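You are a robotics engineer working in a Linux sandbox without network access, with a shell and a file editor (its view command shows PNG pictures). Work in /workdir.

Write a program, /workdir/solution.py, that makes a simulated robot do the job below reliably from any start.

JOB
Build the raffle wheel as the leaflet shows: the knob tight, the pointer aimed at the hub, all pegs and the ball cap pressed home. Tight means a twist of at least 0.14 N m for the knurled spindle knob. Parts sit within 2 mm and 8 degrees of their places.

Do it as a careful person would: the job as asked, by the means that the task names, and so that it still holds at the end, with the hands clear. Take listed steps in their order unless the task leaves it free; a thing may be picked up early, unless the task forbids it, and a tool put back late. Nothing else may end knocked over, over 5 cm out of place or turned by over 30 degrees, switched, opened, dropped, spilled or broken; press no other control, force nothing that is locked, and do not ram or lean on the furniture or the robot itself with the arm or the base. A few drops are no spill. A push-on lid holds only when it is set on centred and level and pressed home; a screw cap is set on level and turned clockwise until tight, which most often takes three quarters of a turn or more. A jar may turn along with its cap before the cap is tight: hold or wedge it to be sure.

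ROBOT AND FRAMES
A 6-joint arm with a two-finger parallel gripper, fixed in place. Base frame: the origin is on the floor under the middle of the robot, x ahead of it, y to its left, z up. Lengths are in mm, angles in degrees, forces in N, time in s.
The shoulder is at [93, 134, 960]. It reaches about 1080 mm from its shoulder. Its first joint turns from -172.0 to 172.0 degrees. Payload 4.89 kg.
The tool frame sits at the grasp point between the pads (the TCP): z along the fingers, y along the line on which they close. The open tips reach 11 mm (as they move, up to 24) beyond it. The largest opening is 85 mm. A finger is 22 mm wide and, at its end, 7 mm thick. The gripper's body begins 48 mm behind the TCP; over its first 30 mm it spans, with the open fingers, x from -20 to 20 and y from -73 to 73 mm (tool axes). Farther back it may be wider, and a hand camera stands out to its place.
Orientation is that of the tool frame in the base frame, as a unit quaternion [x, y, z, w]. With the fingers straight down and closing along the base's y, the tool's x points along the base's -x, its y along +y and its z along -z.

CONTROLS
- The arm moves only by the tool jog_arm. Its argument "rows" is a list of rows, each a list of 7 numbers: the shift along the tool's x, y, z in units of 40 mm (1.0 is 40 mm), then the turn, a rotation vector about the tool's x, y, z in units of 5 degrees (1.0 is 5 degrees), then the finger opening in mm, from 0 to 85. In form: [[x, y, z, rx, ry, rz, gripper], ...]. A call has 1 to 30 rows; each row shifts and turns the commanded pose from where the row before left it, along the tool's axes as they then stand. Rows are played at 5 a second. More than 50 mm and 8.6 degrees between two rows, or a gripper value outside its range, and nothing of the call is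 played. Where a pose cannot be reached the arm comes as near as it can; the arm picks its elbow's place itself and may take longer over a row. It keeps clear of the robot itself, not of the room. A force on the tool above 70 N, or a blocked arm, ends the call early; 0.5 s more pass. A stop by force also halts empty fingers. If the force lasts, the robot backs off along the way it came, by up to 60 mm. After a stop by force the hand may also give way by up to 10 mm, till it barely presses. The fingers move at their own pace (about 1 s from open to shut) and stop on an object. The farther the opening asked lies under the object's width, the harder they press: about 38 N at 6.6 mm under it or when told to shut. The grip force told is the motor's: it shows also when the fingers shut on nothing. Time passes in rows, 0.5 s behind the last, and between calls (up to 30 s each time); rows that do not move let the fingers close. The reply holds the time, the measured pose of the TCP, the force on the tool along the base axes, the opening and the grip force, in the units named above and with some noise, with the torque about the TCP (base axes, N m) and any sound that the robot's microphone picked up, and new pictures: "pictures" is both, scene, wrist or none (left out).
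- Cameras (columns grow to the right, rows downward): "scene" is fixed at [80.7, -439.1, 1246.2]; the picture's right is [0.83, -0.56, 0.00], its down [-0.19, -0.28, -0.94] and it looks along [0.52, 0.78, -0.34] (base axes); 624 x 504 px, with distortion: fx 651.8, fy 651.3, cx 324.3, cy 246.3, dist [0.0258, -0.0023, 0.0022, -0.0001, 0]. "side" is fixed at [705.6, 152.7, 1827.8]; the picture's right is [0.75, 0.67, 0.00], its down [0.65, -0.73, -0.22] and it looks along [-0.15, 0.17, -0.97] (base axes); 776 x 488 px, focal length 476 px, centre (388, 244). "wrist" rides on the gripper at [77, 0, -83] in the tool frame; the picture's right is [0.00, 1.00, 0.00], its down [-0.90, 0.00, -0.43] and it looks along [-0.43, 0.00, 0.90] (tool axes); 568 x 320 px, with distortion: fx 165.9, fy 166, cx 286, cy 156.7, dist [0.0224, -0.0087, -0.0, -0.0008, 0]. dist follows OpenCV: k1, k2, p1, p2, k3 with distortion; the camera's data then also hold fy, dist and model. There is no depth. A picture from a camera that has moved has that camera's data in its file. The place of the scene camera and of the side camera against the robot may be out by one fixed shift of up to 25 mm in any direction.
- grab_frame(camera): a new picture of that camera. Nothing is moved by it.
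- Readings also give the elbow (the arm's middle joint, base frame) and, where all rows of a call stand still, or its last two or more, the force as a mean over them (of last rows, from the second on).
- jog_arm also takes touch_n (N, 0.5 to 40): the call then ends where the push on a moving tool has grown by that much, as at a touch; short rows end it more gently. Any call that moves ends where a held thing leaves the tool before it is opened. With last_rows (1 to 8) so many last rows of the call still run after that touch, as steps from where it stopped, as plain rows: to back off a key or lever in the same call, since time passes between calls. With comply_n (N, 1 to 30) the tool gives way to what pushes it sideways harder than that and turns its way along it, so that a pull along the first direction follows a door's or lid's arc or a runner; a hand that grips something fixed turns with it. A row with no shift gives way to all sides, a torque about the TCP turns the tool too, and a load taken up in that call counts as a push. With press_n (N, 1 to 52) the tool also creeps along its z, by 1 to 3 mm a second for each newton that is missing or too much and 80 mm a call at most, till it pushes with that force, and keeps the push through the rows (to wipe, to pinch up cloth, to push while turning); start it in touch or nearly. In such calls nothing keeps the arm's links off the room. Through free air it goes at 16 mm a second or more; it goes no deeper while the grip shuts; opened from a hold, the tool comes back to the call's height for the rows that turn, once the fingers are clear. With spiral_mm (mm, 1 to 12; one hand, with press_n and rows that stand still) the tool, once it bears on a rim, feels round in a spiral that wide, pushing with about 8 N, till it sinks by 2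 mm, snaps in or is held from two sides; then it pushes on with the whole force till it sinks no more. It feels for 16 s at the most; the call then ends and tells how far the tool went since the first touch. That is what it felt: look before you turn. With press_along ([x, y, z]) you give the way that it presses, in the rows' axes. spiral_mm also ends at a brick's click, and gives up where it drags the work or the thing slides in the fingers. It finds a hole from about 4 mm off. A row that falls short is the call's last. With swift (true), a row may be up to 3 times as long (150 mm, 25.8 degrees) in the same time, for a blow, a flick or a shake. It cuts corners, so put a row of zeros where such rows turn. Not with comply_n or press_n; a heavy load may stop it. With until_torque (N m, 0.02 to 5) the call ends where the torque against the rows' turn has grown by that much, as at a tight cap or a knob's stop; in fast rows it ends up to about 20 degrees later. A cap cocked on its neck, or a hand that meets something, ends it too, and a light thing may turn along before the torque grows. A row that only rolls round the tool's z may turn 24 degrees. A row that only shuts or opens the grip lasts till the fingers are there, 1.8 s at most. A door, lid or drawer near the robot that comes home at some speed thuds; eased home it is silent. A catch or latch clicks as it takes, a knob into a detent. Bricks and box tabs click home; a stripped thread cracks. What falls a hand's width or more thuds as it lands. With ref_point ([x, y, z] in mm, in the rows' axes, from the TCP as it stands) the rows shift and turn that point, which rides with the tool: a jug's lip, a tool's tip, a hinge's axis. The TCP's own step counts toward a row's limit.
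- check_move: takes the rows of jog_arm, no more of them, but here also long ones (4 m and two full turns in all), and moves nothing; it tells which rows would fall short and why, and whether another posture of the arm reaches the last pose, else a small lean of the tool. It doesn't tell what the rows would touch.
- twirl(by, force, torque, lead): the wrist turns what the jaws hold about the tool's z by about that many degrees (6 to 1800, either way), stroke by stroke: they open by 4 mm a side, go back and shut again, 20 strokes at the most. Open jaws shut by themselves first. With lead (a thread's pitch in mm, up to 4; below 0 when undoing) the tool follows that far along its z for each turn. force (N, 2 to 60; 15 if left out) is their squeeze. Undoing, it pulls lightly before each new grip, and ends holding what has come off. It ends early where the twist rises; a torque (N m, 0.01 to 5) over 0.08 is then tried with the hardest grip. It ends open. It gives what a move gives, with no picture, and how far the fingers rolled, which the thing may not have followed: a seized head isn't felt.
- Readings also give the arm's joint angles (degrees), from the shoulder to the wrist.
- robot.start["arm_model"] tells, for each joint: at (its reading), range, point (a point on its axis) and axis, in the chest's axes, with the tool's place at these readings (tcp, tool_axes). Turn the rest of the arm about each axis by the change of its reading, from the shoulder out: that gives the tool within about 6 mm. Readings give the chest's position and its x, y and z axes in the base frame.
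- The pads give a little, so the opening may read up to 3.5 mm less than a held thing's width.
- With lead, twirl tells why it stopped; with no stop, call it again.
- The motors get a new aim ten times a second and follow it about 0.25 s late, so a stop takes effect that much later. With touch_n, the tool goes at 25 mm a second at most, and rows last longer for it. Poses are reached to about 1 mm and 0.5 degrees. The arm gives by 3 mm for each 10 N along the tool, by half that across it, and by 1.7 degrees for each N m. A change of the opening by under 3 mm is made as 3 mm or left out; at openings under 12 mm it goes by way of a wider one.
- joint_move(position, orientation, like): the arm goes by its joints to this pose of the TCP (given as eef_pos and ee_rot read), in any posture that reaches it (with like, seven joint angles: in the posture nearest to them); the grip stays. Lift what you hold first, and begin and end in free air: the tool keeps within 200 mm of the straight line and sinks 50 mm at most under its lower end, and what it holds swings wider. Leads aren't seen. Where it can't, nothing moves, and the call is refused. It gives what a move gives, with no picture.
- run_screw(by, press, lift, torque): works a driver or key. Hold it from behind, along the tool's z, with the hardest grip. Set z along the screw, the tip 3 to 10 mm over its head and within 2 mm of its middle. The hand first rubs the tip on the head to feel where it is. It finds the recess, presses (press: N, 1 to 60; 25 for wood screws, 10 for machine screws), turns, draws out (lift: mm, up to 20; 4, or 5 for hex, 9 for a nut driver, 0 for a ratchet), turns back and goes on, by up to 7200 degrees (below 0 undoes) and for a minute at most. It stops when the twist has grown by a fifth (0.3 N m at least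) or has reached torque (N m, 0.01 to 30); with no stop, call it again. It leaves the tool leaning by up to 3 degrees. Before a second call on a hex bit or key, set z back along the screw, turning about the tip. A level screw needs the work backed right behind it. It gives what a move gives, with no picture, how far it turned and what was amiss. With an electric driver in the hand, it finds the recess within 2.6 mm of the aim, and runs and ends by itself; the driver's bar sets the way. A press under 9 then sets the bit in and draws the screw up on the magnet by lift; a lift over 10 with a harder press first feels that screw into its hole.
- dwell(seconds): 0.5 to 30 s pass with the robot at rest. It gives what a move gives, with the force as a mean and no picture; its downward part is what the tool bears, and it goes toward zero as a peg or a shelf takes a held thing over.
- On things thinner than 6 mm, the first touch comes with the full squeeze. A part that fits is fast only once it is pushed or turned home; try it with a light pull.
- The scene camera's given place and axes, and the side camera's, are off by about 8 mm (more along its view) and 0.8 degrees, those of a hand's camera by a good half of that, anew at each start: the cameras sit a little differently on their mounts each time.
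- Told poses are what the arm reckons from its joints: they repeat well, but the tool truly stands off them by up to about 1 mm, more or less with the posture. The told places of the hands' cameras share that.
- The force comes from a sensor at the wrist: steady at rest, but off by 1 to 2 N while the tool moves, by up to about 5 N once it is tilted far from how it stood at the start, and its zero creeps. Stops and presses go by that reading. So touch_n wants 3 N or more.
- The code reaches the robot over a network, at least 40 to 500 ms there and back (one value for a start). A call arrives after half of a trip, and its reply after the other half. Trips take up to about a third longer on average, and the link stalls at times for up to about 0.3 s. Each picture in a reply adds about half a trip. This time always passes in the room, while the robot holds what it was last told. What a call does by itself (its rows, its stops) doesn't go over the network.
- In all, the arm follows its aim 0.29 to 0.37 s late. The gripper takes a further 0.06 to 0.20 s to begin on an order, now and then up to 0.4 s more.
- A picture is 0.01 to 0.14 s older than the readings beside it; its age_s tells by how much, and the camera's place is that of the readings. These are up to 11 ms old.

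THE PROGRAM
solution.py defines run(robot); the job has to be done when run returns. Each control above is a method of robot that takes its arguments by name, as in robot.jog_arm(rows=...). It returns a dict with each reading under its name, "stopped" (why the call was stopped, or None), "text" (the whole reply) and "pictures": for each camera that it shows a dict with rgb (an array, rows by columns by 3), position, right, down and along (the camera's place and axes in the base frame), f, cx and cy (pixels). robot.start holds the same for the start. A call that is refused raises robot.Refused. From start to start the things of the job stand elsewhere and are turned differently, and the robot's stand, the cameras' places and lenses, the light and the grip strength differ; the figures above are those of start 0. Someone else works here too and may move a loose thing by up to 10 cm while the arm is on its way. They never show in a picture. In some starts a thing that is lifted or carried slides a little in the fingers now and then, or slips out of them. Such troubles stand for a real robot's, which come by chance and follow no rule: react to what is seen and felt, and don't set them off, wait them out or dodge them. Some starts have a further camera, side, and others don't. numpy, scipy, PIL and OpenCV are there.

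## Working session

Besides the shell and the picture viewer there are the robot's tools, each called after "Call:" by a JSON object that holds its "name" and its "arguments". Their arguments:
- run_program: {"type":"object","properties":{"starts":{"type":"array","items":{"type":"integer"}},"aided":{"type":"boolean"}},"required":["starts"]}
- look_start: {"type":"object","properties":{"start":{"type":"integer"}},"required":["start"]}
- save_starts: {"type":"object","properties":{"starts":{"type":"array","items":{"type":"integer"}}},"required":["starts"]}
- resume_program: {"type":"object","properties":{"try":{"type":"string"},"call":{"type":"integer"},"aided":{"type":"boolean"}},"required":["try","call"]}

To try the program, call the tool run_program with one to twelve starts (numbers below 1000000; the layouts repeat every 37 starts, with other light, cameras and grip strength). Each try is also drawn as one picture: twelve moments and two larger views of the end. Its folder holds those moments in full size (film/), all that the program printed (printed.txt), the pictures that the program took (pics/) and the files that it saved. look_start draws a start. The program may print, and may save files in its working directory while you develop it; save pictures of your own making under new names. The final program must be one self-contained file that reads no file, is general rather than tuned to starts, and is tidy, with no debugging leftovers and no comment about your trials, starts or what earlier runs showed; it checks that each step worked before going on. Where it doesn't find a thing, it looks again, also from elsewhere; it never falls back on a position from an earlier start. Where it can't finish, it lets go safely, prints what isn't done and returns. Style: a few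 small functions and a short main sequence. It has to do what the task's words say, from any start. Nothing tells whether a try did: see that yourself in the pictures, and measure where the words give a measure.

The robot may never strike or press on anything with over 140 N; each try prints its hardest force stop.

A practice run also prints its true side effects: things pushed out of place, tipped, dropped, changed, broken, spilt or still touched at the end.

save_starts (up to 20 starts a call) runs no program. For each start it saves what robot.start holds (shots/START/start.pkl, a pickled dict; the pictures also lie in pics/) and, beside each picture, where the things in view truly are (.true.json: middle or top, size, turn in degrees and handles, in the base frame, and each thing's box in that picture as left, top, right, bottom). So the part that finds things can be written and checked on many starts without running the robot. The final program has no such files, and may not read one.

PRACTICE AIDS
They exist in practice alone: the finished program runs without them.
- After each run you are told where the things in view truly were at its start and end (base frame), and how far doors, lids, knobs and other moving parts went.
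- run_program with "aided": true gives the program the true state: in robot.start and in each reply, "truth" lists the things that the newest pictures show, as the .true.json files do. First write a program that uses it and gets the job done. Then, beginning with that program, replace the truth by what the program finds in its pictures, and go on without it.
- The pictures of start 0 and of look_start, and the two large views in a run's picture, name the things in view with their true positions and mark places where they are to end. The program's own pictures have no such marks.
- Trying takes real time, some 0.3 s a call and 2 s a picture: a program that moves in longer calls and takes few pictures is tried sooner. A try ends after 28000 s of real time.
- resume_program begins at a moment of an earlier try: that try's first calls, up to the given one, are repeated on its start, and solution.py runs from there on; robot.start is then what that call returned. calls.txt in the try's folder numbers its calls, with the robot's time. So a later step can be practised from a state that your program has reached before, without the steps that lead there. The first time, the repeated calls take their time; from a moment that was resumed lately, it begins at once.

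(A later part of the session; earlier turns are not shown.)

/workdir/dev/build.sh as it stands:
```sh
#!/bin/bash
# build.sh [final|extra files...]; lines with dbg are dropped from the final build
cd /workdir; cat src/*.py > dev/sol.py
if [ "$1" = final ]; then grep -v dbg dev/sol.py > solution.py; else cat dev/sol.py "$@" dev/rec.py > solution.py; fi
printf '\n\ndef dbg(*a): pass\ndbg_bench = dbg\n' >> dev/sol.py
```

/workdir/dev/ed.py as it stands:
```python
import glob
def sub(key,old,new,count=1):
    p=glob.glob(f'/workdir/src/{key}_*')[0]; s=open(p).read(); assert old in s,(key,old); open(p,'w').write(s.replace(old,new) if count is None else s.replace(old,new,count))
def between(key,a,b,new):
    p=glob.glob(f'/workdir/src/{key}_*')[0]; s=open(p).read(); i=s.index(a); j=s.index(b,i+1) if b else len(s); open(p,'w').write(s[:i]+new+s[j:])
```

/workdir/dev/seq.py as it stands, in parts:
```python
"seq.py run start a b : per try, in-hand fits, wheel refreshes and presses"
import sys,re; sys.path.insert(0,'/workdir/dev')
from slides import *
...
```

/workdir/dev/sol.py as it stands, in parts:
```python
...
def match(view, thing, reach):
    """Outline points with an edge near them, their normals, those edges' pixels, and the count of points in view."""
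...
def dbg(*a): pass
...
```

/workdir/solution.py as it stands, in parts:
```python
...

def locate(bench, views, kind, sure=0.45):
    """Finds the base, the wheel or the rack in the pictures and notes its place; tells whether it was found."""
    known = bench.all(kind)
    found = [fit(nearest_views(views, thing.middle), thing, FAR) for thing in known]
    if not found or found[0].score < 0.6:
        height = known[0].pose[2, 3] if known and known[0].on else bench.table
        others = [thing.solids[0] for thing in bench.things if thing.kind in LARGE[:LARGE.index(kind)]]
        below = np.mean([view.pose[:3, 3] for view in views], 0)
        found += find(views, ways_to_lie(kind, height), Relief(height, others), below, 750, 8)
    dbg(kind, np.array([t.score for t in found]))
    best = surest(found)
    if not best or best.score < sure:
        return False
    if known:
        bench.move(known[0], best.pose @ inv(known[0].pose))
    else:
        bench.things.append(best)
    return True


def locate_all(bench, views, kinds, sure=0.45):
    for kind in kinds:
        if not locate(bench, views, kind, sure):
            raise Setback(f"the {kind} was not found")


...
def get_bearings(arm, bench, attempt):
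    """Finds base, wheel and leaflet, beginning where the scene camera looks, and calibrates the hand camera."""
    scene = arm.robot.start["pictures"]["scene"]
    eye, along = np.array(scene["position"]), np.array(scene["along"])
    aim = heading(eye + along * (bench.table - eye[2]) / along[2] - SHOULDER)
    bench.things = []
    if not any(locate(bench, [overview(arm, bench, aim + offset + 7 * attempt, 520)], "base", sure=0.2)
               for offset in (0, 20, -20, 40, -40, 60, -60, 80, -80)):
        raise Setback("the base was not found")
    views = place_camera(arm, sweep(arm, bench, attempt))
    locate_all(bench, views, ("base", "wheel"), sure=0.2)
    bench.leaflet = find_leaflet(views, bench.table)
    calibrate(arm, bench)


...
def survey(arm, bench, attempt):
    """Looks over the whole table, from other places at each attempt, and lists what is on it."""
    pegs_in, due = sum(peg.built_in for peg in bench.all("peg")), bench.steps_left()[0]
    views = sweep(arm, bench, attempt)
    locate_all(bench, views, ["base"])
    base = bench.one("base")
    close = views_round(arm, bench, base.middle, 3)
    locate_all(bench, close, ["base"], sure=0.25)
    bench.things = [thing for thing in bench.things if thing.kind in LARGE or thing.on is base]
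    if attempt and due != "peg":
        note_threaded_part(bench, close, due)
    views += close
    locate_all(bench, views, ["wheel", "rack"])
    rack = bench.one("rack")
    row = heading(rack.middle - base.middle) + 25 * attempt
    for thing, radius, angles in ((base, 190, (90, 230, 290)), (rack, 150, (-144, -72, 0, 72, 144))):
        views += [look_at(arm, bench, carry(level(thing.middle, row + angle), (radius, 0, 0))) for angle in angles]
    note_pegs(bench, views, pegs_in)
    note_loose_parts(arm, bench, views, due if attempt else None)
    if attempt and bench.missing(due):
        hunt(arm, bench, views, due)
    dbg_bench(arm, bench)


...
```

Call:
{"name": "run_program", "arguments": {"starts": [300,301,302,303,304,305,306,307,308,309,310,311], "aided": true}}

```text
start 300: the program ran to its end; ended at 136 s after 79 calls; force stops 0; side effects: none; picture: runs/032_start300/film.png
truly, at the start (base frame, mm): raffle wheel base middle [343.0, 361.0, 790.0], turned -177.0 degrees; brass thrust collar middle [778.0, 259.0, 755.0], turned -90.0 degrees; number wheel middle [10.0, 425.0, 766.0], turned -6.0 degrees; blue fibre washer middle [733.0, 343.0, 752.0], turned -72.0 degrees; green pillar middle [561.0, 269.0, 765.0], turned -45.0 degrees; brass pointer middle [642.0, 309.0, 755.0], turned 167.0 degrees; knurled spindle knob middle [700.0, 251.0, 760.0], turned 43.0 degrees; wheel peg middle [574.0, 426.0, 756.0], turned 71.0 degrees; wheel peg middle [547.0, 317.0, 756.0], turned -21.0 degrees; wheel peg middle [594.0, 374.0, 756.0], turned 124.0 degrees; wheel peg middle [801.0, 402.0, 756.0], turned 80.0 degrees; wheel peg middle [621.0, 505.0, 772.0], turned 0.0 degrees; wheel peg middle [667.0, 505.0, 772.0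], turned 0.0 degrees; wheel peg middle [713.0, 505.0, 772.0], turned 0.0 degrees; wheel peg middle [863.0, 514.0, 756.0], turned -155.0 degrees; wheel peg middle [548.0, 493.0, 756.0], turned 127.0 degrees
truly, at the end (base frame, mm): raffle wheel base middle [343.0, 361.0, 790.0], turned -177.0 degrees; brass thrust collar middle [778.0, 259.0, 755.0], turned -90.0 degrees; number wheel middle [10.0, 425.0, 766.0], turned -6.0 degrees; blue fibre washer middle [733.0, 343.0, 752.0], turned -72.0 degrees; green pillar middle [561.0, 269.0, 765.0], turned -45.0 degrees; brass pointer middle [642.0, 309.0, 755.0], turned 167.0 degrees; knurled spindle knob middle [700.0, 251.0, 760.0], turned 43.0 degrees; wheel peg middle [574.0, 426.0, 756.0], turned 71.0 degrees; wheel peg middle [547.0, 317.0, 756.0], turned -21.0 degrees; wheel peg middle [594.0, 374.0, 756.0], turned 124.0 degrees; wheel peg middle [801.0, 402.0, 756.0], turned 80.0 degrees; wheel peg middle [621.0, 505.0, 772.0], turned 0.0 degrees; wheel peg middle [667.0, 505.0, 772.0], turned 0.0 degrees; wheel peg middle [713.0, 505.0, 772.0], turned 0.0 degrees; wheel peg middle [863.0, 514.0, 756.0], turned -155.0 degrees; wheel peg middle [548.0, 493.0, 756.0], turned 127.0 degrees
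missing [] [ -3.   0. -11.] peg0.67 peg0.65 peg0.63 bas0.54
cpu 37

start 301: the program ran to its end; ended at 213 s after 105 calls; force stops 0; side effects: none; picture: runs/032_start301/film.png
truly, at the start (base frame, mm): raffle wheel base middle [600.0, -474.0, 790.0], turned 179.0 degrees; brass thrust collar middle [293.0, -343.0, 755.0], turned -145.0 degrees; number wheel middle [939.0, -431.0, 766.0], turned -161.0 degrees; blue fibre washer middle [210.0, -317.0, 752.0], turned -121.0 degrees; green pillar middle [553.0, -299.0, 765.0], turned 39.0 degrees; brass pointer middle [365.0, -406.0, 755.0], turned -164.0 degrees; knurled spindle knob middle [204.0, -409.0, 760.0], turned 179.0 degrees; wheel peg middle [379.0, -509.0, 772.0], turned -180.0 degrees; wheel peg middle [333.0, -509.0, 772.0], turned -180.0 degrees; wheel peg middle [287.0, -423.0, 756.0], turned 142.0 degrees; wheel peg middle [146.0, -390.0, 756.0], turned -174.0 degrees; wheel peg middle [379.0, -555.0, 772.0], turned -180.0 degrees; wheel peg middle [333.0, -555.0, 772.0], turned -180.0 degrees; wheel peg middle [287.0, -555.0, 772.0], turned -180.0 degrees; wheel peg middle [241.0, -555.0, 772.0], turned -180.0 degrees; wheel peg middle [379.0, -601.0, 772.0], turned -180.0 degrees
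truly, at the end (base frame, mm): raffle wheel base middle [600.0, -474.0, 790.0], turned 179.0 degrees; brass thrust collar middle [293.0, -343.0, 755.0], turned -145.0 degrees; number wheel middle [939.0, -431.0, 766.0], turned -161.0 degrees; blue fibre washer middle [210.0, -317.0, 752.0], turned -121.0 degrees; green pillar middle [553.0, -299.0, 765.0], turned 39.0 degrees; brass pointer middle [365.0, -406.0, 755.0], turned -164.0 degrees; knurled spindle knob middle [204.0, -409.0, 760.0], turned 179.0 degrees; wheel peg middle [379.0, -509.0, 772.0], turned -180.0 degrees; wheel peg middle [333.0, -509.0, 772.0], turned -180.0 degrees; wheel peg middle [287.0, -423.0, 756.0], turned 142.0 degrees; wheel peg middle [146.0, -390.0, 756.0], turned -174.0 degrees; wheel peg middle [379.0, -555.0, 772.0], turned -180.0 degrees; wheel peg middle [333.0, -555.0, 772.0], turned -180.0 degrees; wheel peg middle [287.0, -555.0, 772.0], turned -180.0 degrees; wheel peg middle [241.0, -555.0, 772.0], turned -180.0 degrees; wheel peg middle [379.0, -601.0, 772.0], turned -180.0 degrees
missing [] [-3.  7.  4.] was0.64 peg0.62 peg0.56 rac0.54
cpu 41

start 302: the program ran to its end; ended at 138 s after 79 calls; force stops 0; side effects: none; picture: runs/032_start302/film.png
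truly, at the start (base frame, mm): raffle wheel base middle [500.0, 440.0, 790.0], turned 0.0 degrees; brass thrust collar middle [703.0, 327.0, 755.0], turned -125.0 degrees; number wheel middle [161.0, 395.0, 766.0], turned 21.0 degrees; blue fibre washer middle [949.0, 370.0, 752.0], turned -36.0 degrees; green pillar middle [600.0, 271.0, 765.0], turned 44.0 degrees; brass pointer middle [743.0, 383.0, 755.0], turned -177.0 degrees; knurled spindle knob middle [772.0, 289.0, 760.0], turned -23.0 degrees; wheel peg middle [721.0, 459.0, 772.0], turned 0.0 degrees; wheel peg middle [767.0, 459.0, 772.0], turned 0.0 degrees; wheel peg middle [803.0, 398.0, 756.0], turned 111.0 degrees; wheel peg middle [820.0, 303.0, 756.0], turned -90.0 degrees; wheel peg middle [721.0, 505.0, 772.0], turned 0.0 degrees; wheel peg middle [767.0, 505.0, 772.0], turned 0.0 degrees; wheel peg middle [813.0, 505.0, 772.0], turned 0.0 degrees; wheel peg middle [873.0, 385.0, 756.0], turned 46.0 degrees; wheel peg middle [721.0, 551.0, 772.0], turned 0.0 degrees
truly, at the end (base frame, mm): raffle wheel base middle [500.0, 440.0, 790.0], turned 0.0 degrees; brass thrust collar middle [703.0, 327.0, 755.0], turned -125.0 degrees; number wheel middle [161.0, 395.0, 766.0], turned 21.0 degrees; blue fibre washer middle [949.0, 370.0, 752.0], turned -36.0 degrees; green pillar middle [600.0, 271.0, 765.0], turned 44.0 degrees; brass pointer middle [743.0, 383.0, 755.0], turned -177.0 degrees; knurled spindle knob middle [772.0, 289.0, 760.0], turned -23.0 degrees; wheel peg middle [721.0, 459.0, 772.0], turned 0.0 degrees; wheel peg middle [767.0, 459.0, 772.0], turned 0.0 degrees; wheel peg middle [803.0, 398.0, 756.0], turned 111.0 degrees; wheel peg middle [820.0, 303.0, 756.0], turned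 -90.0 degrees; wheel peg middle [721.0, 505.0, 772.0], turned 0.0 degrees; wheel peg middle [767.0, 505.0, 772.0], turned 0.0 degrees; wheel peg middle [813.0, 505.0, 772.0], turned 0.0 degrees; wheel peg middle [873.0, 385.0, 756.0], turned 46.0 degrees; wheel peg middle [721.0, 551.0, 772.0], turned 0.0 degrees
missing [] [ 1. -2. -8.] peg0.71 rac0.69 peg0.68 bas0.55
cpu 38

start 303: the program ran to its end; ended at 167 s after 84 calls; force stops 0; side effects: none; picture: runs/032_start303/film.png
truly, at the start (base frame, mm): raffle wheel base middle [400.0, 440.0, 790.0], turned 0.0 degrees; brass thrust collar middle [686.0, 352.0, 755.0], turned 77.0 degrees; number wheel middle [97.0, 398.0, 766.0], turned 9.0 degrees; blue fibre washer middle [433.0, 240.0, 752.0], turned -167.0 degrees; green pillar middle [830.0, 426.0, 765.0], turned -180.0 degrees; brass pointer middle [616.0, 354.0, 755.0], turned 25.0 degrees; knurled spindle knob middle [628.0, 276.0, 760.0], turned 66.0 degrees; wheel peg middle [587.0, 454.0, 756.0], turned 93.0 degrees; wheel peg middle [667.0, 459.0, 772.0], turned 0.0 degrees; wheel peg middle [613.0, 413.0, 756.0], turned -178.0 degrees; wheel peg middle [777.0, 391.0, 756.0], turned -112.0 degrees; wheel peg middle [621.0, 505.0, 772.0], turned 0.0 degrees; wheel peg middle [667.0, 505.0, 772.0], turned 0.0 degrees; wheel peg middle [713.0, 505.0, 772.0], turned 0.0 degrees; wheel peg middle [834.0, 480.0, 756.0], turned -15.0 degrees; wheel peg middle [588.0, 545.0, 756.0], turned -51.0 degrees
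truly, at the end (base frame, mm): raffle wheel base middle [400.0, 440.0, 790.0], turned 0.0 degrees; brass thrust collar middle [686.0, 352.0, 755.0], turned 77.0 degrees; number wheel middle [97.0, 398.0, 766.0], turned 9.0 degrees; blue fibre washer middle [433.0, 240.0, 752.0], turned -167.0 degrees; green pillar middle [830.0, 426.0, 765.0], turned -180.0 degrees; brass pointer middle [616.0, 354.0, 755.0], turned 25.0 degrees; knurled spindle knob middle [628.0, 276.0, 760.0], turned 66.0 degrees; wheel peg middle [587.0, 454.0, 756.0], turned 93.0 degrees; wheel peg middle [667.0, 459.0, 772.0], turned 0.0 degrees; wheel peg middle [613.0, 413.0, 756.0], turned -178.0 degrees; wheel peg middle [777.0, 391.0, 756.0], turned -112.0 degrees; wheel peg middle [621.0, 505.0, 772.0], turned 0.0 degrees; wheel peg middle [667.0, 505.0, 772.0], turned 0.0 degrees; wheel peg middle [713.0, 505.0, 772.0], turned 0.0 degrees; wheel peg middle [834.0, 480.0, 756.0], turned -15.0 degrees; wheel peg middle [588.0, 545.0, 756.0], turned -51.0 degrees
missing [] [-2.  3.  2.] peg0.72 peg0.72 peg0.68 peg0.66
cpu 39

start 304: the program ran to its end; ended at 220 s after 108 calls; force stops 0; side effects: none; picture: runs/032_start304/film.png
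truly, at the start (base frame, mm): raffle wheel base middle [388.0, 371.0, 790.0], turned 98.0 degrees; brass thrust collar middle [802.0, 397.0, 755.0], turned 153.0 degrees; number wheel middle [82.0, 386.0, 766.0], turned -95.0 degrees; blue fibre washer middle [611.0, 399.0, 752.0], turned -96.0 degrees; green pillar middle [821.0, 474.0, 765.0], turned 155.0 degrees; brass pointer middle [714.0, 347.0, 755.0], turned -19.0 degrees; knurled spindle knob middle [708.0, 258.0, 760.0], turned -132.0 degrees; wheel peg middle [571.0, 469.0, 756.0], turned -105.0 degrees; wheel peg middle [651.0, 367.0, 756.0], turned 85.0 degrees; wheel peg middle [713.0, 459.0, 772.0], turned 0.0 degrees; wheel peg middle [759.0, 459.0, 772.0], turned 0.0 degrees; wheel peg middle [621.0, 505.0, 772.0], turned 0.0 degrees; wheel peg middle [667.0, 505.0, 772.0], turned 0.0 degrees; wheel peg middle [713.0, 505.0, 772.0], turned 0.0 degrees; wheel peg middle [759.0, 505.0, 772.0], turned 0.0 degrees; wheel peg middle [591.0, 552.0, 756.0], turned 157.0 degrees
truly, at the end (base frame, mm): raffle wheel base middle [388.0, 371.0, 790.0], turned 98.0 degrees; brass thrust collar middle [802.0, 397.0, 755.0], turned 153.0 degrees; number wheel middle [82.0, 386.0, 766.0], turned -95.0 degrees; blue fibre washer middle [611.0, 399.0, 752.0], turned -96.0 degrees; green pillar middle [821.0, 474.0, 765.0], turned 155.0 degrees; brass pointer middle [714.0, 347.0, 755.0], turned -19.0 degrees; knurled spindle knob middle [708.0, 258.0, 760.0], turned -132.0 degrees; wheel peg middle [571.0, 469.0, 756.0], turned -105.0 degrees; wheel peg middle [651.0, 367.0, 756.0], turned 85.0 degrees; wheel peg middle [713.0, 459.0, 772.0], turned 0.0 degrees; wheel peg middle [759.0, 459.0, 772.0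], turned 0.0 degrees; wheel peg middle [621.0, 505.0, 772.0], turned 0.0 degrees; wheel peg middle [667.0, 505.0, 772.0], turned 0.0 degrees; wheel peg middle [713.0, 505.0, 772.0], turned 0.0 degrees; wheel peg middle [759.0, 505.0, 772.0], turned 0.0 degrees; wheel peg middle [591.0, 552.0, 756.0], turned 157.0 degrees
missing [] [-2.  2.  3.] peg0.60 peg0.59 peg0.56 peg0.54
cpu 43

start 305: the program ran to its end; ended at 147 s after 79 calls; force stops 0; side effects: none; picture: runs/032_start305/film.png
truly, at the start (base frame, mm): raffle wheel base middle [450.0, 490.0, 790.0], turned 0.0 degrees; brass thrust collar middle [790.0, 387.0, 755.0], turned 116.0 degrees; number wheel middle [110.0, 457.0, 766.0], turned 13.0 degrees; blue fibre washer middle [876.0, 545.0, 752.0], turned 80.0 degrees; green pillar middle [726.0, 395.0, 765.0], turned 19.0 degrees; brass pointer middle [702.0, 332.0, 755.0], turned -166.0 degrees; knurled spindle knob middle [777.0, 294.0, 760.0], turned 116.0 degrees; wheel peg middle [649.0, 415.0, 756.0], turned -150.0 degrees; wheel peg middle [710.0, 446.0, 756.0], turned -130.0 degrees; wheel peg middle [796.0, 461.0, 756.0], turned 48.0 degrees; wheel peg middle [940.0, 565.0, 756.0], turned 119.0 degrees; wheel peg middle [671.0, 555.0, 772.0], turned 0.0 degrees; wheel peg middle [717.0, 555.0, 772.0], turned 0.0 degrees; wheel peg middle [763.0, 555.0, 772.0], turned 0.0 degrees; wheel peg middle [882.0, 479.0, 756.0], turned 91.0 degrees; wheel peg middle [671.0, 601.0, 772.0], turned 0.0 degrees
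truly, at the end (base frame, mm): raffle wheel base middle [450.0, 490.0, 790.0], turned 0.0 degrees; brass thrust collar middle [790.0, 387.0, 755.0], turned 116.0 degrees; number wheel middle [110.0, 457.0, 766.0], turned 13.0 degrees; blue fibre washer middle [876.0, 545.0, 752.0], turned 80.0 degrees; green pillar middle [726.0, 395.0, 765.0], turned 19.0 degrees; brass pointer middle [702.0, 332.0, 755.0], turned -166.0 degrees; knurled spindle knob middle [777.0, 294.0, 760.0], turned 116.0 degrees; wheel peg middle [649.0, 415.0, 756.0], turned -150.0 degrees; wheel peg middle [710.0, 446.0, 756.0], turned -130.0 degrees; wheel peg middle [796.0, 461.0, 756.0], turned 48.0 degrees; wheel peg middle [940.0, 565.0, 756.0], turned 119.0 degrees; wheel peg middle [671.0, 555.0, 772.0], turned 0.0 degrees; wheel peg middle [717.0, 555.0, 772.0], turned 0.0 degrees; wheel peg middle [763.0, 555.0, 772.0], turned 0.0 degrees; wheel peg middle [882.0, 479.0, 756.0], turned 91.0 degrees; wheel peg middle [671.0, 601.0, 772.0], turned 0.0 degrees
missing [] [-1.  3. -5.] peg0.73 was0.72 peg0.70 peg0.69
cpu 38

start 306: the program ran to its end; ended at 227 s after 121 calls; force stops 0; side effects: none; picture: runs/032_start306/film.png
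truly, at the start (base frame, mm): raffle wheel base middle [379.0, 485.0, 790.0], turned -1.0 degrees; brass thrust collar middle [598.0, 383.0, 755.0], turned -89.0 degrees; number wheel middle [69.0, 450.0, 766.0], turned -11.0 degrees; blue fibre washer middle [850.0, 572.0, 752.0], turned -2.0 degrees; green pillar middle [441.0, 325.0, 765.0], turned -151.0 degrees; brass pointer middle [721.0, 368.0, 755.0], turned 12.0 degrees; knurled spindle knob middle [795.0, 387.0, 760.0], turned -129.0 degrees; wheel peg middle [599.0, 473.0, 756.0], turned -158.0 degrees; wheel peg middle [568.0, 343.0, 756.0], turned 173.0 degrees; wheel peg middle [675.0, 424.0, 756.0], turned 147.0 degrees; wheel peg middle [719.0, 453.0, 756.0], turned -97.0 degrees; wheel peg middle [621.0, 555.0, 772.0], turned 0.0 degrees; wheel peg middle [667.0, 555.0, 772.0], turned 0.0 degrees; wheel peg middle [713.0, 555.0, 772.0], turned 0.0 degrees; wheel peg middle [841.0, 500.0, 756.0], turned 170.0 degrees; wheel peg middle [621.0, 601.0, 772.0], turned 0.0 degrees
truly, at the end (base frame, mm): raffle wheel base middle [404.0, 567.0, 790.0], turned 0.0 degrees; brass thrust collar middle [598.0, 383.0, 755.0], turned -89.0 degrees; number wheel middle [69.0, 450.0, 766.0], turned -11.0 degrees; blue fibre washer middle [850.0, 572.0, 752.0], turned -2.0 degrees; green pillar middle [441.0, 325.0, 765.0], turned -151.0 degrees; brass pointer middle [721.0, 368.0, 755.0], turned 12.0 degrees; knurled spindle knob middle [795.0, 387.0, 760.0], turned -129.0 degrees; wheel peg middle [599.0, 473.0, 756.0], turned -158.0 degrees; wheel peg middle [568.0, 343.0, 756.0], turned 173.0 degrees; wheel peg middle [675.0, 424.0, 756.0], turned 147.0 degrees; wheel peg middle [719.0, 453.0, 756.0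], turned -97.0 degrees; wheel peg middle [621.0, 555.0, 772.0], turned 0.0 degrees; wheel peg middle [667.0, 555.0, 772.0], turned 0.0 degrees; wheel peg middle [713.0, 555.0, 772.0], turned 0.0 degrees; wheel peg middle [841.0, 500.0, 756.0], turned 170.0 degrees; wheel peg middle [621.0, 601.0, 772.0], turned 0.0 degrees
Setback: the base was not found
missing [] [-4.  4.  6.] peg0.62 was0.61 peg0.57 peg0.55
cpu 48

start 307: the program ran to its end; ended at 144 s after 80 calls; force stops 0; side effects: none; picture: runs/032_start307/film.png
truly, at the start (base frame, mm): raffle wheel base middle [506.0, 435.0, 790.0], turned -1.0 degrees; brass thrust collar middle [615.0, 242.0, 755.0], turned 4.0 degrees; number wheel middle [163.0, 407.0, 766.0], turned -58.0 degrees; blue fibre washer middle [554.0, 257.0, 752.0], turned -66.0 degrees; green pillar middle [697.0, 408.0, 765.0], turned 15.0 degrees; brass pointer middle [868.0, 389.0, 755.0], turned 122.0 degrees; knurled spindle knob middle [855.0, 246.0, 760.0], turned -61.0 degrees; wheel peg middle [765.0, 374.0, 756.0], turned 174.0 degrees; wheel peg middle [767.0, 459.0, 772.0], turned 0.0 degrees; wheel peg middle [794.0, 300.0, 756.0], turned -2.0 degrees; wheel peg middle [996.0, 385.0, 756.0], turned -34.0 degrees; wheel peg middle [721.0, 505.0, 772.0], turned 0.0 degrees; wheel peg middle [767.0, 505.0, 772.0], turned 0.0 degrees; wheel peg middle [813.0, 505.0, 772.0], turned 0.0 degrees; wheel peg middle [954.0, 485.0, 756.0], turned 42.0 degrees; wheel peg middle [721.0, 551.0, 772.0], turned 0.0 degrees
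truly, at the end (base frame, mm): raffle wheel base middle [506.0, 435.0, 790.0], turned -1.0 degrees; brass thrust collar middle [615.0, 242.0, 755.0], turned 4.0 degrees; number wheel middle [163.0, 407.0, 766.0], turned -58.0 degrees; blue fibre washer middle [554.0, 257.0, 752.0], turned -66.0 degrees; green pillar middle [697.0, 408.0, 765.0], turned 15.0 degrees; brass pointer middle [868.0, 389.0, 755.0], turned 122.0 degrees; knurled spindle knob middle [855.0, 246.0, 760.0], turned -61.0 degrees; wheel peg middle [765.0, 374.0, 756.0], turned 174.0 degrees; wheel peg middle [767.0, 459.0, 772.0], turned 0.0 degrees; wheel peg middle [794.0, 300.0, 756.0], turned -2.0 degrees; wheel peg middle [996.0, 385.0, 756.0], turned -34.0 degrees; wheel peg middle [721.0, 505.0, 772.0], turned 0.0 degrees; wheel peg middle [767.0, 505.0, 772.0], turned 0.0 degrees; wheel peg middle [813.0, 505.0, 772.0], turned 0.0 degrees; wheel peg middle [954.0, 485.0, 756.0], turned 42.0 degrees; wheel peg middle [721.0, 551.0, 772.0], turned 0.0 degrees
missing [] [ 4. -1. -0.] peg0.73 peg0.72 peg0.66 peg0.65
cpu 36

start 308: the program ran to its end; ended at 145 s after 78 calls; force stops 0; side effects: none; picture: runs/032_start308/film.png
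truly, at the start (base frame, mm): raffle wheel base middle [450.0, 490.0, 790.0], turned 0.0 degrees; brass thrust collar middle [696.0, 315.0, 755.0], turned -49.0 degrees; number wheel middle [86.0, 451.0, 766.0], turned 4.0 degrees; blue fibre washer middle [878.0, 427.0, 752.0], turned -122.0 degrees; green pillar middle [481.0, 302.0, 765.0], turned 23.0 degrees; brass pointer middle [731.0, 425.0, 755.0], turned 32.0 degrees; knurled spindle knob middle [841.0, 319.0, 760.0], turned -108.0 degrees; wheel peg middle [648.0, 452.0, 756.0], turned 119.0 degrees; wheel peg middle [653.0, 392.0, 756.0], turned 19.0 degrees; wheel peg middle [763.0, 509.0, 772.0], turned 0.0 degrees; wheel peg middle [790.0, 427.0, 756.0], turned -180.0 degrees; wheel peg middle [631.0, 518.0, 756.0], turned -101.0 degrees; wheel peg middle [717.0, 555.0, 772.0], turned 0.0 degrees; wheel peg middle [763.0, 555.0, 772.0], turned 0.0 degrees; wheel peg middle [902.0, 510.0, 756.0], turned 170.0 degrees; wheel peg middle [633.0, 586.0, 756.0], turned 162.0 degrees
truly, at the end (base frame, mm): raffle wheel base middle [450.0, 490.0, 790.0], turned 0.0 degrees; brass thrust collar middle [696.0, 315.0, 755.0], turned -49.0 degrees; number wheel middle [86.0, 451.0, 766.0], turned 4.0 degrees; blue fibre washer middle [878.0, 427.0, 752.0], turned -122.0 degrees; green pillar middle [481.0, 302.0, 765.0], turned 23.0 degrees; brass pointer middle [731.0, 425.0, 755.0], turned 32.0 degrees; knurled spindle knob middle [841.0, 319.0, 760.0], turned -108.0 degrees; wheel peg middle [648.0, 452.0, 756.0], turned 119.0 degrees; wheel peg middle [653.0, 392.0, 756.0], turned 19.0 degrees; wheel peg middle [763.0, 509.0, 772.0], turned 0.0 degrees; wheel peg middle [790.0, 427.0, 756.0],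 turned -180.0 degrees; wheel peg middle [631.0, 518.0, 756.0], turned -101.0 degrees; wheel peg middle [717.0, 555.0, 772.0], turned 0.0 degrees; wheel peg middle [763.0, 555.0, 772.0], turned 0.0 degrees; wheel peg middle [902.0, 510.0, 756.0], turned 170.0 degrees; wheel peg middle [633.0, 586.0, 756.0], turned 162.0 degrees
missing [] [ 1.  0. -2.] peg0.72 peg0.68 peg0.67 peg0.64
cpu 37

start 309: the program ran to its end; ended at 227 s after 106 calls; force stops 0; side effects: none; picture: runs/032_start309/film.png
truly, at the start (base frame, mm): raffle wheel base middle [453.0, 432.0, 790.0], turned -1.0 degrees; brass thrust collar middle [720.0, 303.0, 755.0], turned 0.0 degrees; number wheel middle [99.0, 429.0, 766.0], turned 3.0 degrees; blue fibre washer middle [524.0, 249.0, 752.0], turned -33.0 degrees; green pillar middle [676.0, 253.0, 765.0], turned 135.0 degrees; brass pointer middle [715.0, 364.0, 755.0], turned 20.0 degrees; knurled spindle knob middle [840.0, 275.0, 760.0], turned -83.0 degrees; wheel peg middle [688.0, 421.0, 756.0], turned -77.0 degrees; wheel peg middle [787.0, 411.0, 756.0], turned -178.0 degrees; wheel peg middle [763.0, 459.0, 772.0], turned 0.0 degrees; wheel peg middle [865.0, 467.0, 756.0], turned -91.0 degrees; wheel peg middle [641.0, 518.0, 756.0], turned 62.0 degrees; wheel peg middle [717.0, 505.0, 772.0], turned 0.0 degrees; wheel peg middle [763.0, 505.0, 772.0], turned 0.0 degrees; wheel peg middle [809.0, 505.0, 772.0], turned 0.0 degrees; wheel peg middle [671.0, 551.0, 772.0], turned 0.0 degrees
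truly, at the end (base frame, mm): raffle wheel base middle [453.0, 432.0, 790.0], turned -1.0 degrees; brass thrust collar middle [720.0, 303.0, 755.0], turned 0.0 degrees; number wheel middle [99.0, 429.0, 766.0], turned 3.0 degrees; blue fibre washer middle [524.0, 249.0, 752.0], turned -33.0 degrees; green pillar middle [676.0, 253.0, 765.0], turned 135.0 degrees; brass pointer middle [715.0, 364.0, 755.0], turned 20.0 degrees; knurled spindle knob middle [840.0, 275.0, 760.0], turned -83.0 degrees; wheel peg middle [688.0, 421.0, 756.0], turned -77.0 degrees; wheel peg middle [787.0, 411.0, 756.0], turned -178.0 degrees; wheel peg middle [763.0, 459.0, 772.0], turned 0.0 degrees; wheel peg middle [865.0, 467.0, 756.0], turned -91.0 degrees; wheel peg middle [641.0, 518.0, 756.0], turned 62.0 degrees; wheel peg middle [717.0, 505.0, 772.0], turned 0.0 degrees; wheel peg middle [763.0, 505.0, 772.0], turned 0.0 degrees; wheel peg middle [809.0, 505.0, 772.0], turned 0.0 degrees; wheel peg middle [671.0, 551.0, 772.0], turned 0.0 degrees
missing [] [ -1.  -2. -10.] peg0.63 rac0.63 was0.62 bas0.49
cpu 44

start 310: the program ran to its end; ended at 183 s after 86 calls; force stops 0; side effects: none; picture: runs/032_start310/film.png
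truly, at the start (base frame, mm): raffle wheel base middle [400.0, 440.0, 790.0], turned 0.0 degrees; brass thrust collar middle [622.0, 257.0, 755.0], turned -150.0 degrees; number wheel middle [84.0, 383.0, 766.0], turned 15.0 degrees; blue fibre washer middle [882.0, 521.0, 752.0], turned 10.0 degrees; green pillar middle [552.0, 265.0, 765.0], turned -140.0 degrees; brass pointer middle [770.0, 361.0, 755.0], turned 10.0 degrees; knurled spindle knob middle [663.0, 349.0, 760.0], turned -131.0 degrees; wheel peg middle [592.0, 406.0, 756.0], turned 166.0 degrees; wheel peg middle [670.0, 407.0, 756.0], turned -165.0 degrees; wheel peg middle [713.0, 459.0, 772.0], turned 0.0 degrees; wheel peg middle [852.0, 442.0, 756.0], turned -180.0 degrees; wheel peg middle [621.0, 505.0, 772.0], turned 0.0 degrees; wheel peg middle [667.0, 505.0, 772.0], turned 0.0 degrees; wheel peg middle [713.0, 505.0, 772.0], turned 0.0 degrees; wheel peg middle [805.0, 439.0, 756.0], turned -58.0 degrees; wheel peg middle [621.0, 551.0, 772.0], turned 0.0 degrees
truly, at the end (base frame, mm): raffle wheel base middle [400.0, 440.0, 790.0], turned 0.0 degrees; brass thrust collar middle [622.0, 257.0, 755.0], turned -150.0 degrees; number wheel middle [84.0, 383.0, 766.0], turned 15.0 degrees; blue fibre washer middle [882.0, 521.0, 752.0], turned 10.0 degrees; green pillar middle [552.0, 265.0, 765.0], turned -140.0 degrees; brass pointer middle [770.0, 361.0, 755.0], turned 10.0 degrees; knurled spindle knob middle [663.0, 349.0, 760.0], turned -131.0 degrees; wheel peg middle [592.0, 406.0, 756.0], turned 166.0 degrees; wheel peg middle [670.0, 407.0, 756.0], turned -165.0 degrees; wheel peg middle [713.0, 459.0, 772.0], turned 0.0 degrees; wheel peg middle [852.0, 442.0, 756.0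], turned -180.0 degrees; wheel peg middle [621.0, 505.0, 772.0], turned 0.0 degrees; wheel peg middle [667.0, 505.0, 772.0], turned 0.0 degrees; wheel peg middle [713.0, 505.0, 772.0], turned 0.0 degrees; wheel peg middle [805.0, 439.0, 756.0], turned -58.0 degrees; wheel peg middle [621.0, 551.0, 772.0], turned 0.0 degrees
missing [] [ 3. -5. -3.] peg0.70 peg0.70 peg0.65 peg0.64
cpu 38

start 311: the program ran to its end; ended at 128 s after 79 calls; force stops 0; side effects: none; picture: runs/032_start311/film.png
truly, at the start (base frame, mm): raffle wheel base middle [458.0, 439.0, 790.0], turned -43.0 degrees; brass thrust collar middle [708.0, 1.0, 755.0], turned 145.0 degrees; number wheel middle [204.0, 652.0, 766.0], turned -132.0 degrees; blue fibre washer middle [406.0, 218.0, 752.0], turned 9.0 degrees; green pillar middle [696.0, 69.0, 765.0], turned -62.0 degrees; brass pointer middle [647.0, 159.0, 755.0], turned -45.0 degrees; knurled spindle knob middle [604.0, 118.0, 760.0], turned -82.0 degrees; wheel peg middle [595.0, 212.0, 756.0], turned 155.0 degrees; wheel peg middle [690.0, 242.0, 772.0], turned -45.0 degrees; wheel peg middle [681.0, 189.0, 756.0], turned 153.0 degrees; wheel peg middle [629.0, 71.0, 756.0], turned 50.0 degrees; wheel peg middle [566.0, 276.0, 756.0], turned 100.0 degrees; wheel peg middle [723.0, 274.0, 772.0], turned -45.0 degrees; wheel peg middle [755.0, 242.0, 772.0], turned -45.0 degrees; wheel peg middle [836.0, 169.0, 756.0], turned 94.0 degrees; wheel peg middle [690.0, 362.0, 756.0], turned -77.0 degrees
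truly, at the end (base frame, mm): raffle wheel base middle [458.0, 439.0, 790.0], turned -43.0 degrees; brass thrust collar middle [708.0, 1.0, 755.0], turned 145.0 degrees; number wheel middle [204.0, 652.0, 766.0], turned -132.0 degrees; blue fibre washer middle [406.0, 218.0, 752.0], turned 9.0 degrees; green pillar middle [696.0, 69.0, 765.0], turned -62.0 degrees; brass pointer middle [647.0, 159.0, 755.0], turned -45.0 degrees; knurled spindle knob middle [604.0, 118.0, 760.0], turned -82.0 degrees; wheel peg middle [595.0, 212.0, 756.0], turned 155.0 degrees; wheel peg middle [690.0, 242.0, 772.0], turned -45.0 degrees; wheel peg middle [681.0, 189.0, 756.0], turned 153.0 degrees; wheel peg middle [629.0, 71.0, 756.0], turned 50.0 degrees; wheel peg middle [566.0, 276.0, 756.0], turned 100.0 degrees; wheel peg middle [723.0, 274.0, 772.0], turned -45.0 degrees; wheel peg middle [755.0, 242.0, 772.0], turned -45.0 degrees; wheel peg middle [836.0, 169.0, 756.0], turned 94.0 degrees; wheel peg middle [690.0, 362.0, 756.0], turned -77.0 degrees
missing [] [ 1. -3. -1.] was0.68 peg0.66 bas0.65 peg0.64
cpu 37
```

```bash
cd /workdir; dev/build.sh; for n in 300 301 302 304 306 309; do echo -n "$n: "; grep "\] \(base\|wheel\|rack\) \[\|SETBACK\| cal " runs/032_start$n/dbg.txt | sed 's/cal \[[^]]*\]/cal/' | cut -d' ' -f3- | tr '\n' ' '; echo; done; cat > /tmp/t.py <<'EOF'
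import re,glob,collections,numpy as np
T=collections.defaultdict(list)
for f in sorted(glob.glob('/workdir/runs/02[134]_*/dbg.txt')+glob.glob('/workdir/runs/03[012]_*/dbg.txt')):
    if '294' in f: continue
    cal=False
    for l in open(f):
        cal|=' cal ' in l
        m=re.match(r'\[\d+ \d+\] (base|wheel|rack) \[([^\]]*)\]$',l.strip())
        if m and cal: s=sorted(map(float,m[2].split()),reverse=True) or [0]; T[m[1]].append(s[0]); T[m[1]+' others']+=[-x for x in s[1:] if x<s[0]-.12]
        m=re.match(r'\[\d+ \d+\]\s+refresh (\w+) ([\d.]+)',l)
        if m: T['refresh '+m[1]].append(float(m[2]))
        m=re.match(r'\[\d+ \d+\]\s+pin ([\d.]+) .*base ([\d.]+)',l)
        if m: T['pin'].append(float(m[1])); T['pinbase'].append(float(m[2])); T['pinmargin'].append(round(max(float(m[1])-.53,float(m[2])-.4),2))
        m=re.match(r'\[\d+ \d+\]\s+confirm ([\d.]+) [\d.]+ ([\d.]+)',l)
        if m: T['confirm'].append(min(float(m[1]),float(m[2])))
for k,v in T.items(): print(k,len(v),np.sort(v)[:9])
EOF
python /tmp/t.py
```

```text
300: base [0.54] base [0.85] wheel [0.89] wheel [0.96] cal 751.05 [0.98, 0.93, 0.98, 0.91, 0.91, 0.95, 0.97, 0.96] base [0.9] base [0.62] wheel [0.87] rack [0.81 0.25 0.12 0.21 0.28 0.07 0.13 0.16] 
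301: base [] base [0.79] base [0.63] wheel [0.73] wheel [0.77] cal 751.56 [0.85, 0.8, 0.7, 0.77, 0.81, 0.82, 0.83, 0.76] base [0.61] base [0.56 0.56] wheel [0.55 0.55] rack [0.54 0.22 0.17 0.21 0.13] 
302: base [0.55] base [0.76] wheel [0.88] wheel [0.93] cal 750.54 [0.97, 0.92, 0.98, 0.93, 0.92, 0.91, 0.97, 0.96] base [0.69] base [0.5  0.63] wheel [0.83] rack [0.69 0.22 0.22 0.17 0.18 0.1  0.21 0.29] 
304: base [0.94] base [0.65] wheel [0.77] wheel [0.76] cal 750.95 [0.86, 0.77, 0.75, 0.78, 0.84, 0.71, 0.79, 0.77] base [0.67] base [0.52 0.52] wheel [0.77] rack [0.65 0.23 0.21 0.05 0.17 0.17 0.14 0.1 ] 
306: base [0.86] base [0.8] wheel [0.9] wheel [0.88] cal 750.62 [0.92, 0.9, 0.88, 0.81, 0.88, 0.89, 0.88, 0.89] base [0.65] base [0.15] SETBACK the base was not found base [0.1  0.55] base [0.54 0.54] wheel [0.83] rack [0.25 0.64 0.03 0.08 0.2  0.09 0.22 0.12] 
309: base [] base [] base [0.49] base [0.67] wheel [0.79 0.12] wheel [0.79] cal 750.66 [0.83, 0.84, 0.81, 0.63, 0.76, 0.79, 0.77, 0.76] base [0.63] base [0.47 0.47] wheel [0.79] rack [0.63 0.16 0.17 0.14 0.12 0.22 0.05 0.16] 
base 368 [0.15 0.38 0.41 0.41 0.42 0.45 0.45 0.45 0.46]
base others 6 [-0.5  -0.48 -0.46 -0.39 -0.1  -0.06]
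wheel 185 [0.55 0.6  0.62 0.62 0.63 0.63 0.64 0.64 0.64]
wheel others 1 [-0.11]
rack 181 [0.54 0.54 0.58 0.58 0.58 0.6  0.6  0.61 0.62]
rack others 507 [-0.48 -0.48 -0.48 -0.44 -0.41 -0.35 -0.33 -0.33 -0.32]
refresh collar 186 [0.01 0.38 0.56 0.61 0.65 0.65 0.66 0.67 0.68]
pin 496 [0.   0.47 0.49 0.49 0.5  0.5  0.5  0.5  0.51]
pinbase 496 [0.01 0.37 0.44 0.46 0.46 0.47 0.47 0.48 0.48]
pinmargin 496 [-0.39  0.06  0.06  0.07  0.08  0.08  0.09  0.09  0.09]
confirm 273 [0.52 0.52 0.52 0.53 0.53 0.53 0.54 0.54 0.55]
refresh wheel 2860 [0.64 0.65 0.66 0.66 0.66 0.66 0.66 0.66 0.67]
refresh washer 173 [0.36 0.42 0.6  0.61 0.62 0.62 0.63 0.63 0.63]
refresh knob 130 [0.02 0.04 0.36 0.68 0.69 0.69 0.7  0.71 0.71]
refresh peg 1989 [0.11 0.2  0.25 0.26 0.27 0.29 0.3  0.38 0.41]
refresh pillar 116 [0.25 0.37 0.4  0.48 0.49 0.49 0.53 0.72 0.74]
refresh pointer 159 [0.77 0.77 0.78 0.78 0.78 0.79 0.79 0.79 0.8 ]
refresh cap 104 [0.64 0.65 0.66 0.68 0.69 0.7  0.7  0.71 0.72]
```

```bash
cd /workdir && cat > /tmp/e.py <<'EOF'
import sys; sys.path.insert(0,'/workdir/dev')
from ed import *
sub('g','''    locate_all(bench, views, ["base"])
''','''    locate_all(bench, views, ["base"], sure=0.3)
''')
sub('g','locate_all(bench, views, ["wheel", "rack"])','locate_all(bench, views, ["wheel", "rack"], sure=0.4)')
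sub('g','def locate(bench, views, kind, sure=0.45):','def locate(bench, views, kind, sure):')
sub('g','def locate_all(bench, views, kinds, sure=0.45):','def locate_all(bench, views, kinds, sure):')
sub('g','locate_all(bench, views, ("base", "wheel"), sure=0.2)','locate_all(bench, views, ["base", "wheel"], sure=0.2)')
EOF
python /tmp/e.py && dev/build.sh && grep -n "locate(\|locate_all(" src/*.py | cut -c1-150; python -c "import ast;ast.parse(open('solution.py').read())"; rm -rf dev/src_033; cp -r src dev/src_033
```

```text
src/g_survey.py:20:def locate(bench, views, kind, sure):
src/g_survey.py:40:def locate_all(bench, views, kinds, sure):
src/g_survey.py:42:        if not locate(bench, views, kind, sure):
src/g_survey.py:80:    locate_all(bench, views[-1:], ["wheel"], sure=0.35)
src/g_survey.py:106:    if not any(locate(bench, [overview(arm, bench, aim + offset + 7 * attempt, 520)], "base", sure=0.2)
src/g_survey.py:110:    locate_all(bench, views, ["base", "wheel"], sure=0.2)
src/g_survey.py:231:    locate_all(bench, views, ["base"], sure=0.3)
src/g_survey.py:234:    locate_all(bench, close, ["base"], sure=0.25)
src/g_survey.py:239:    locate_all(bench, views, ["wheel", "rack"], sure=0.4)
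```

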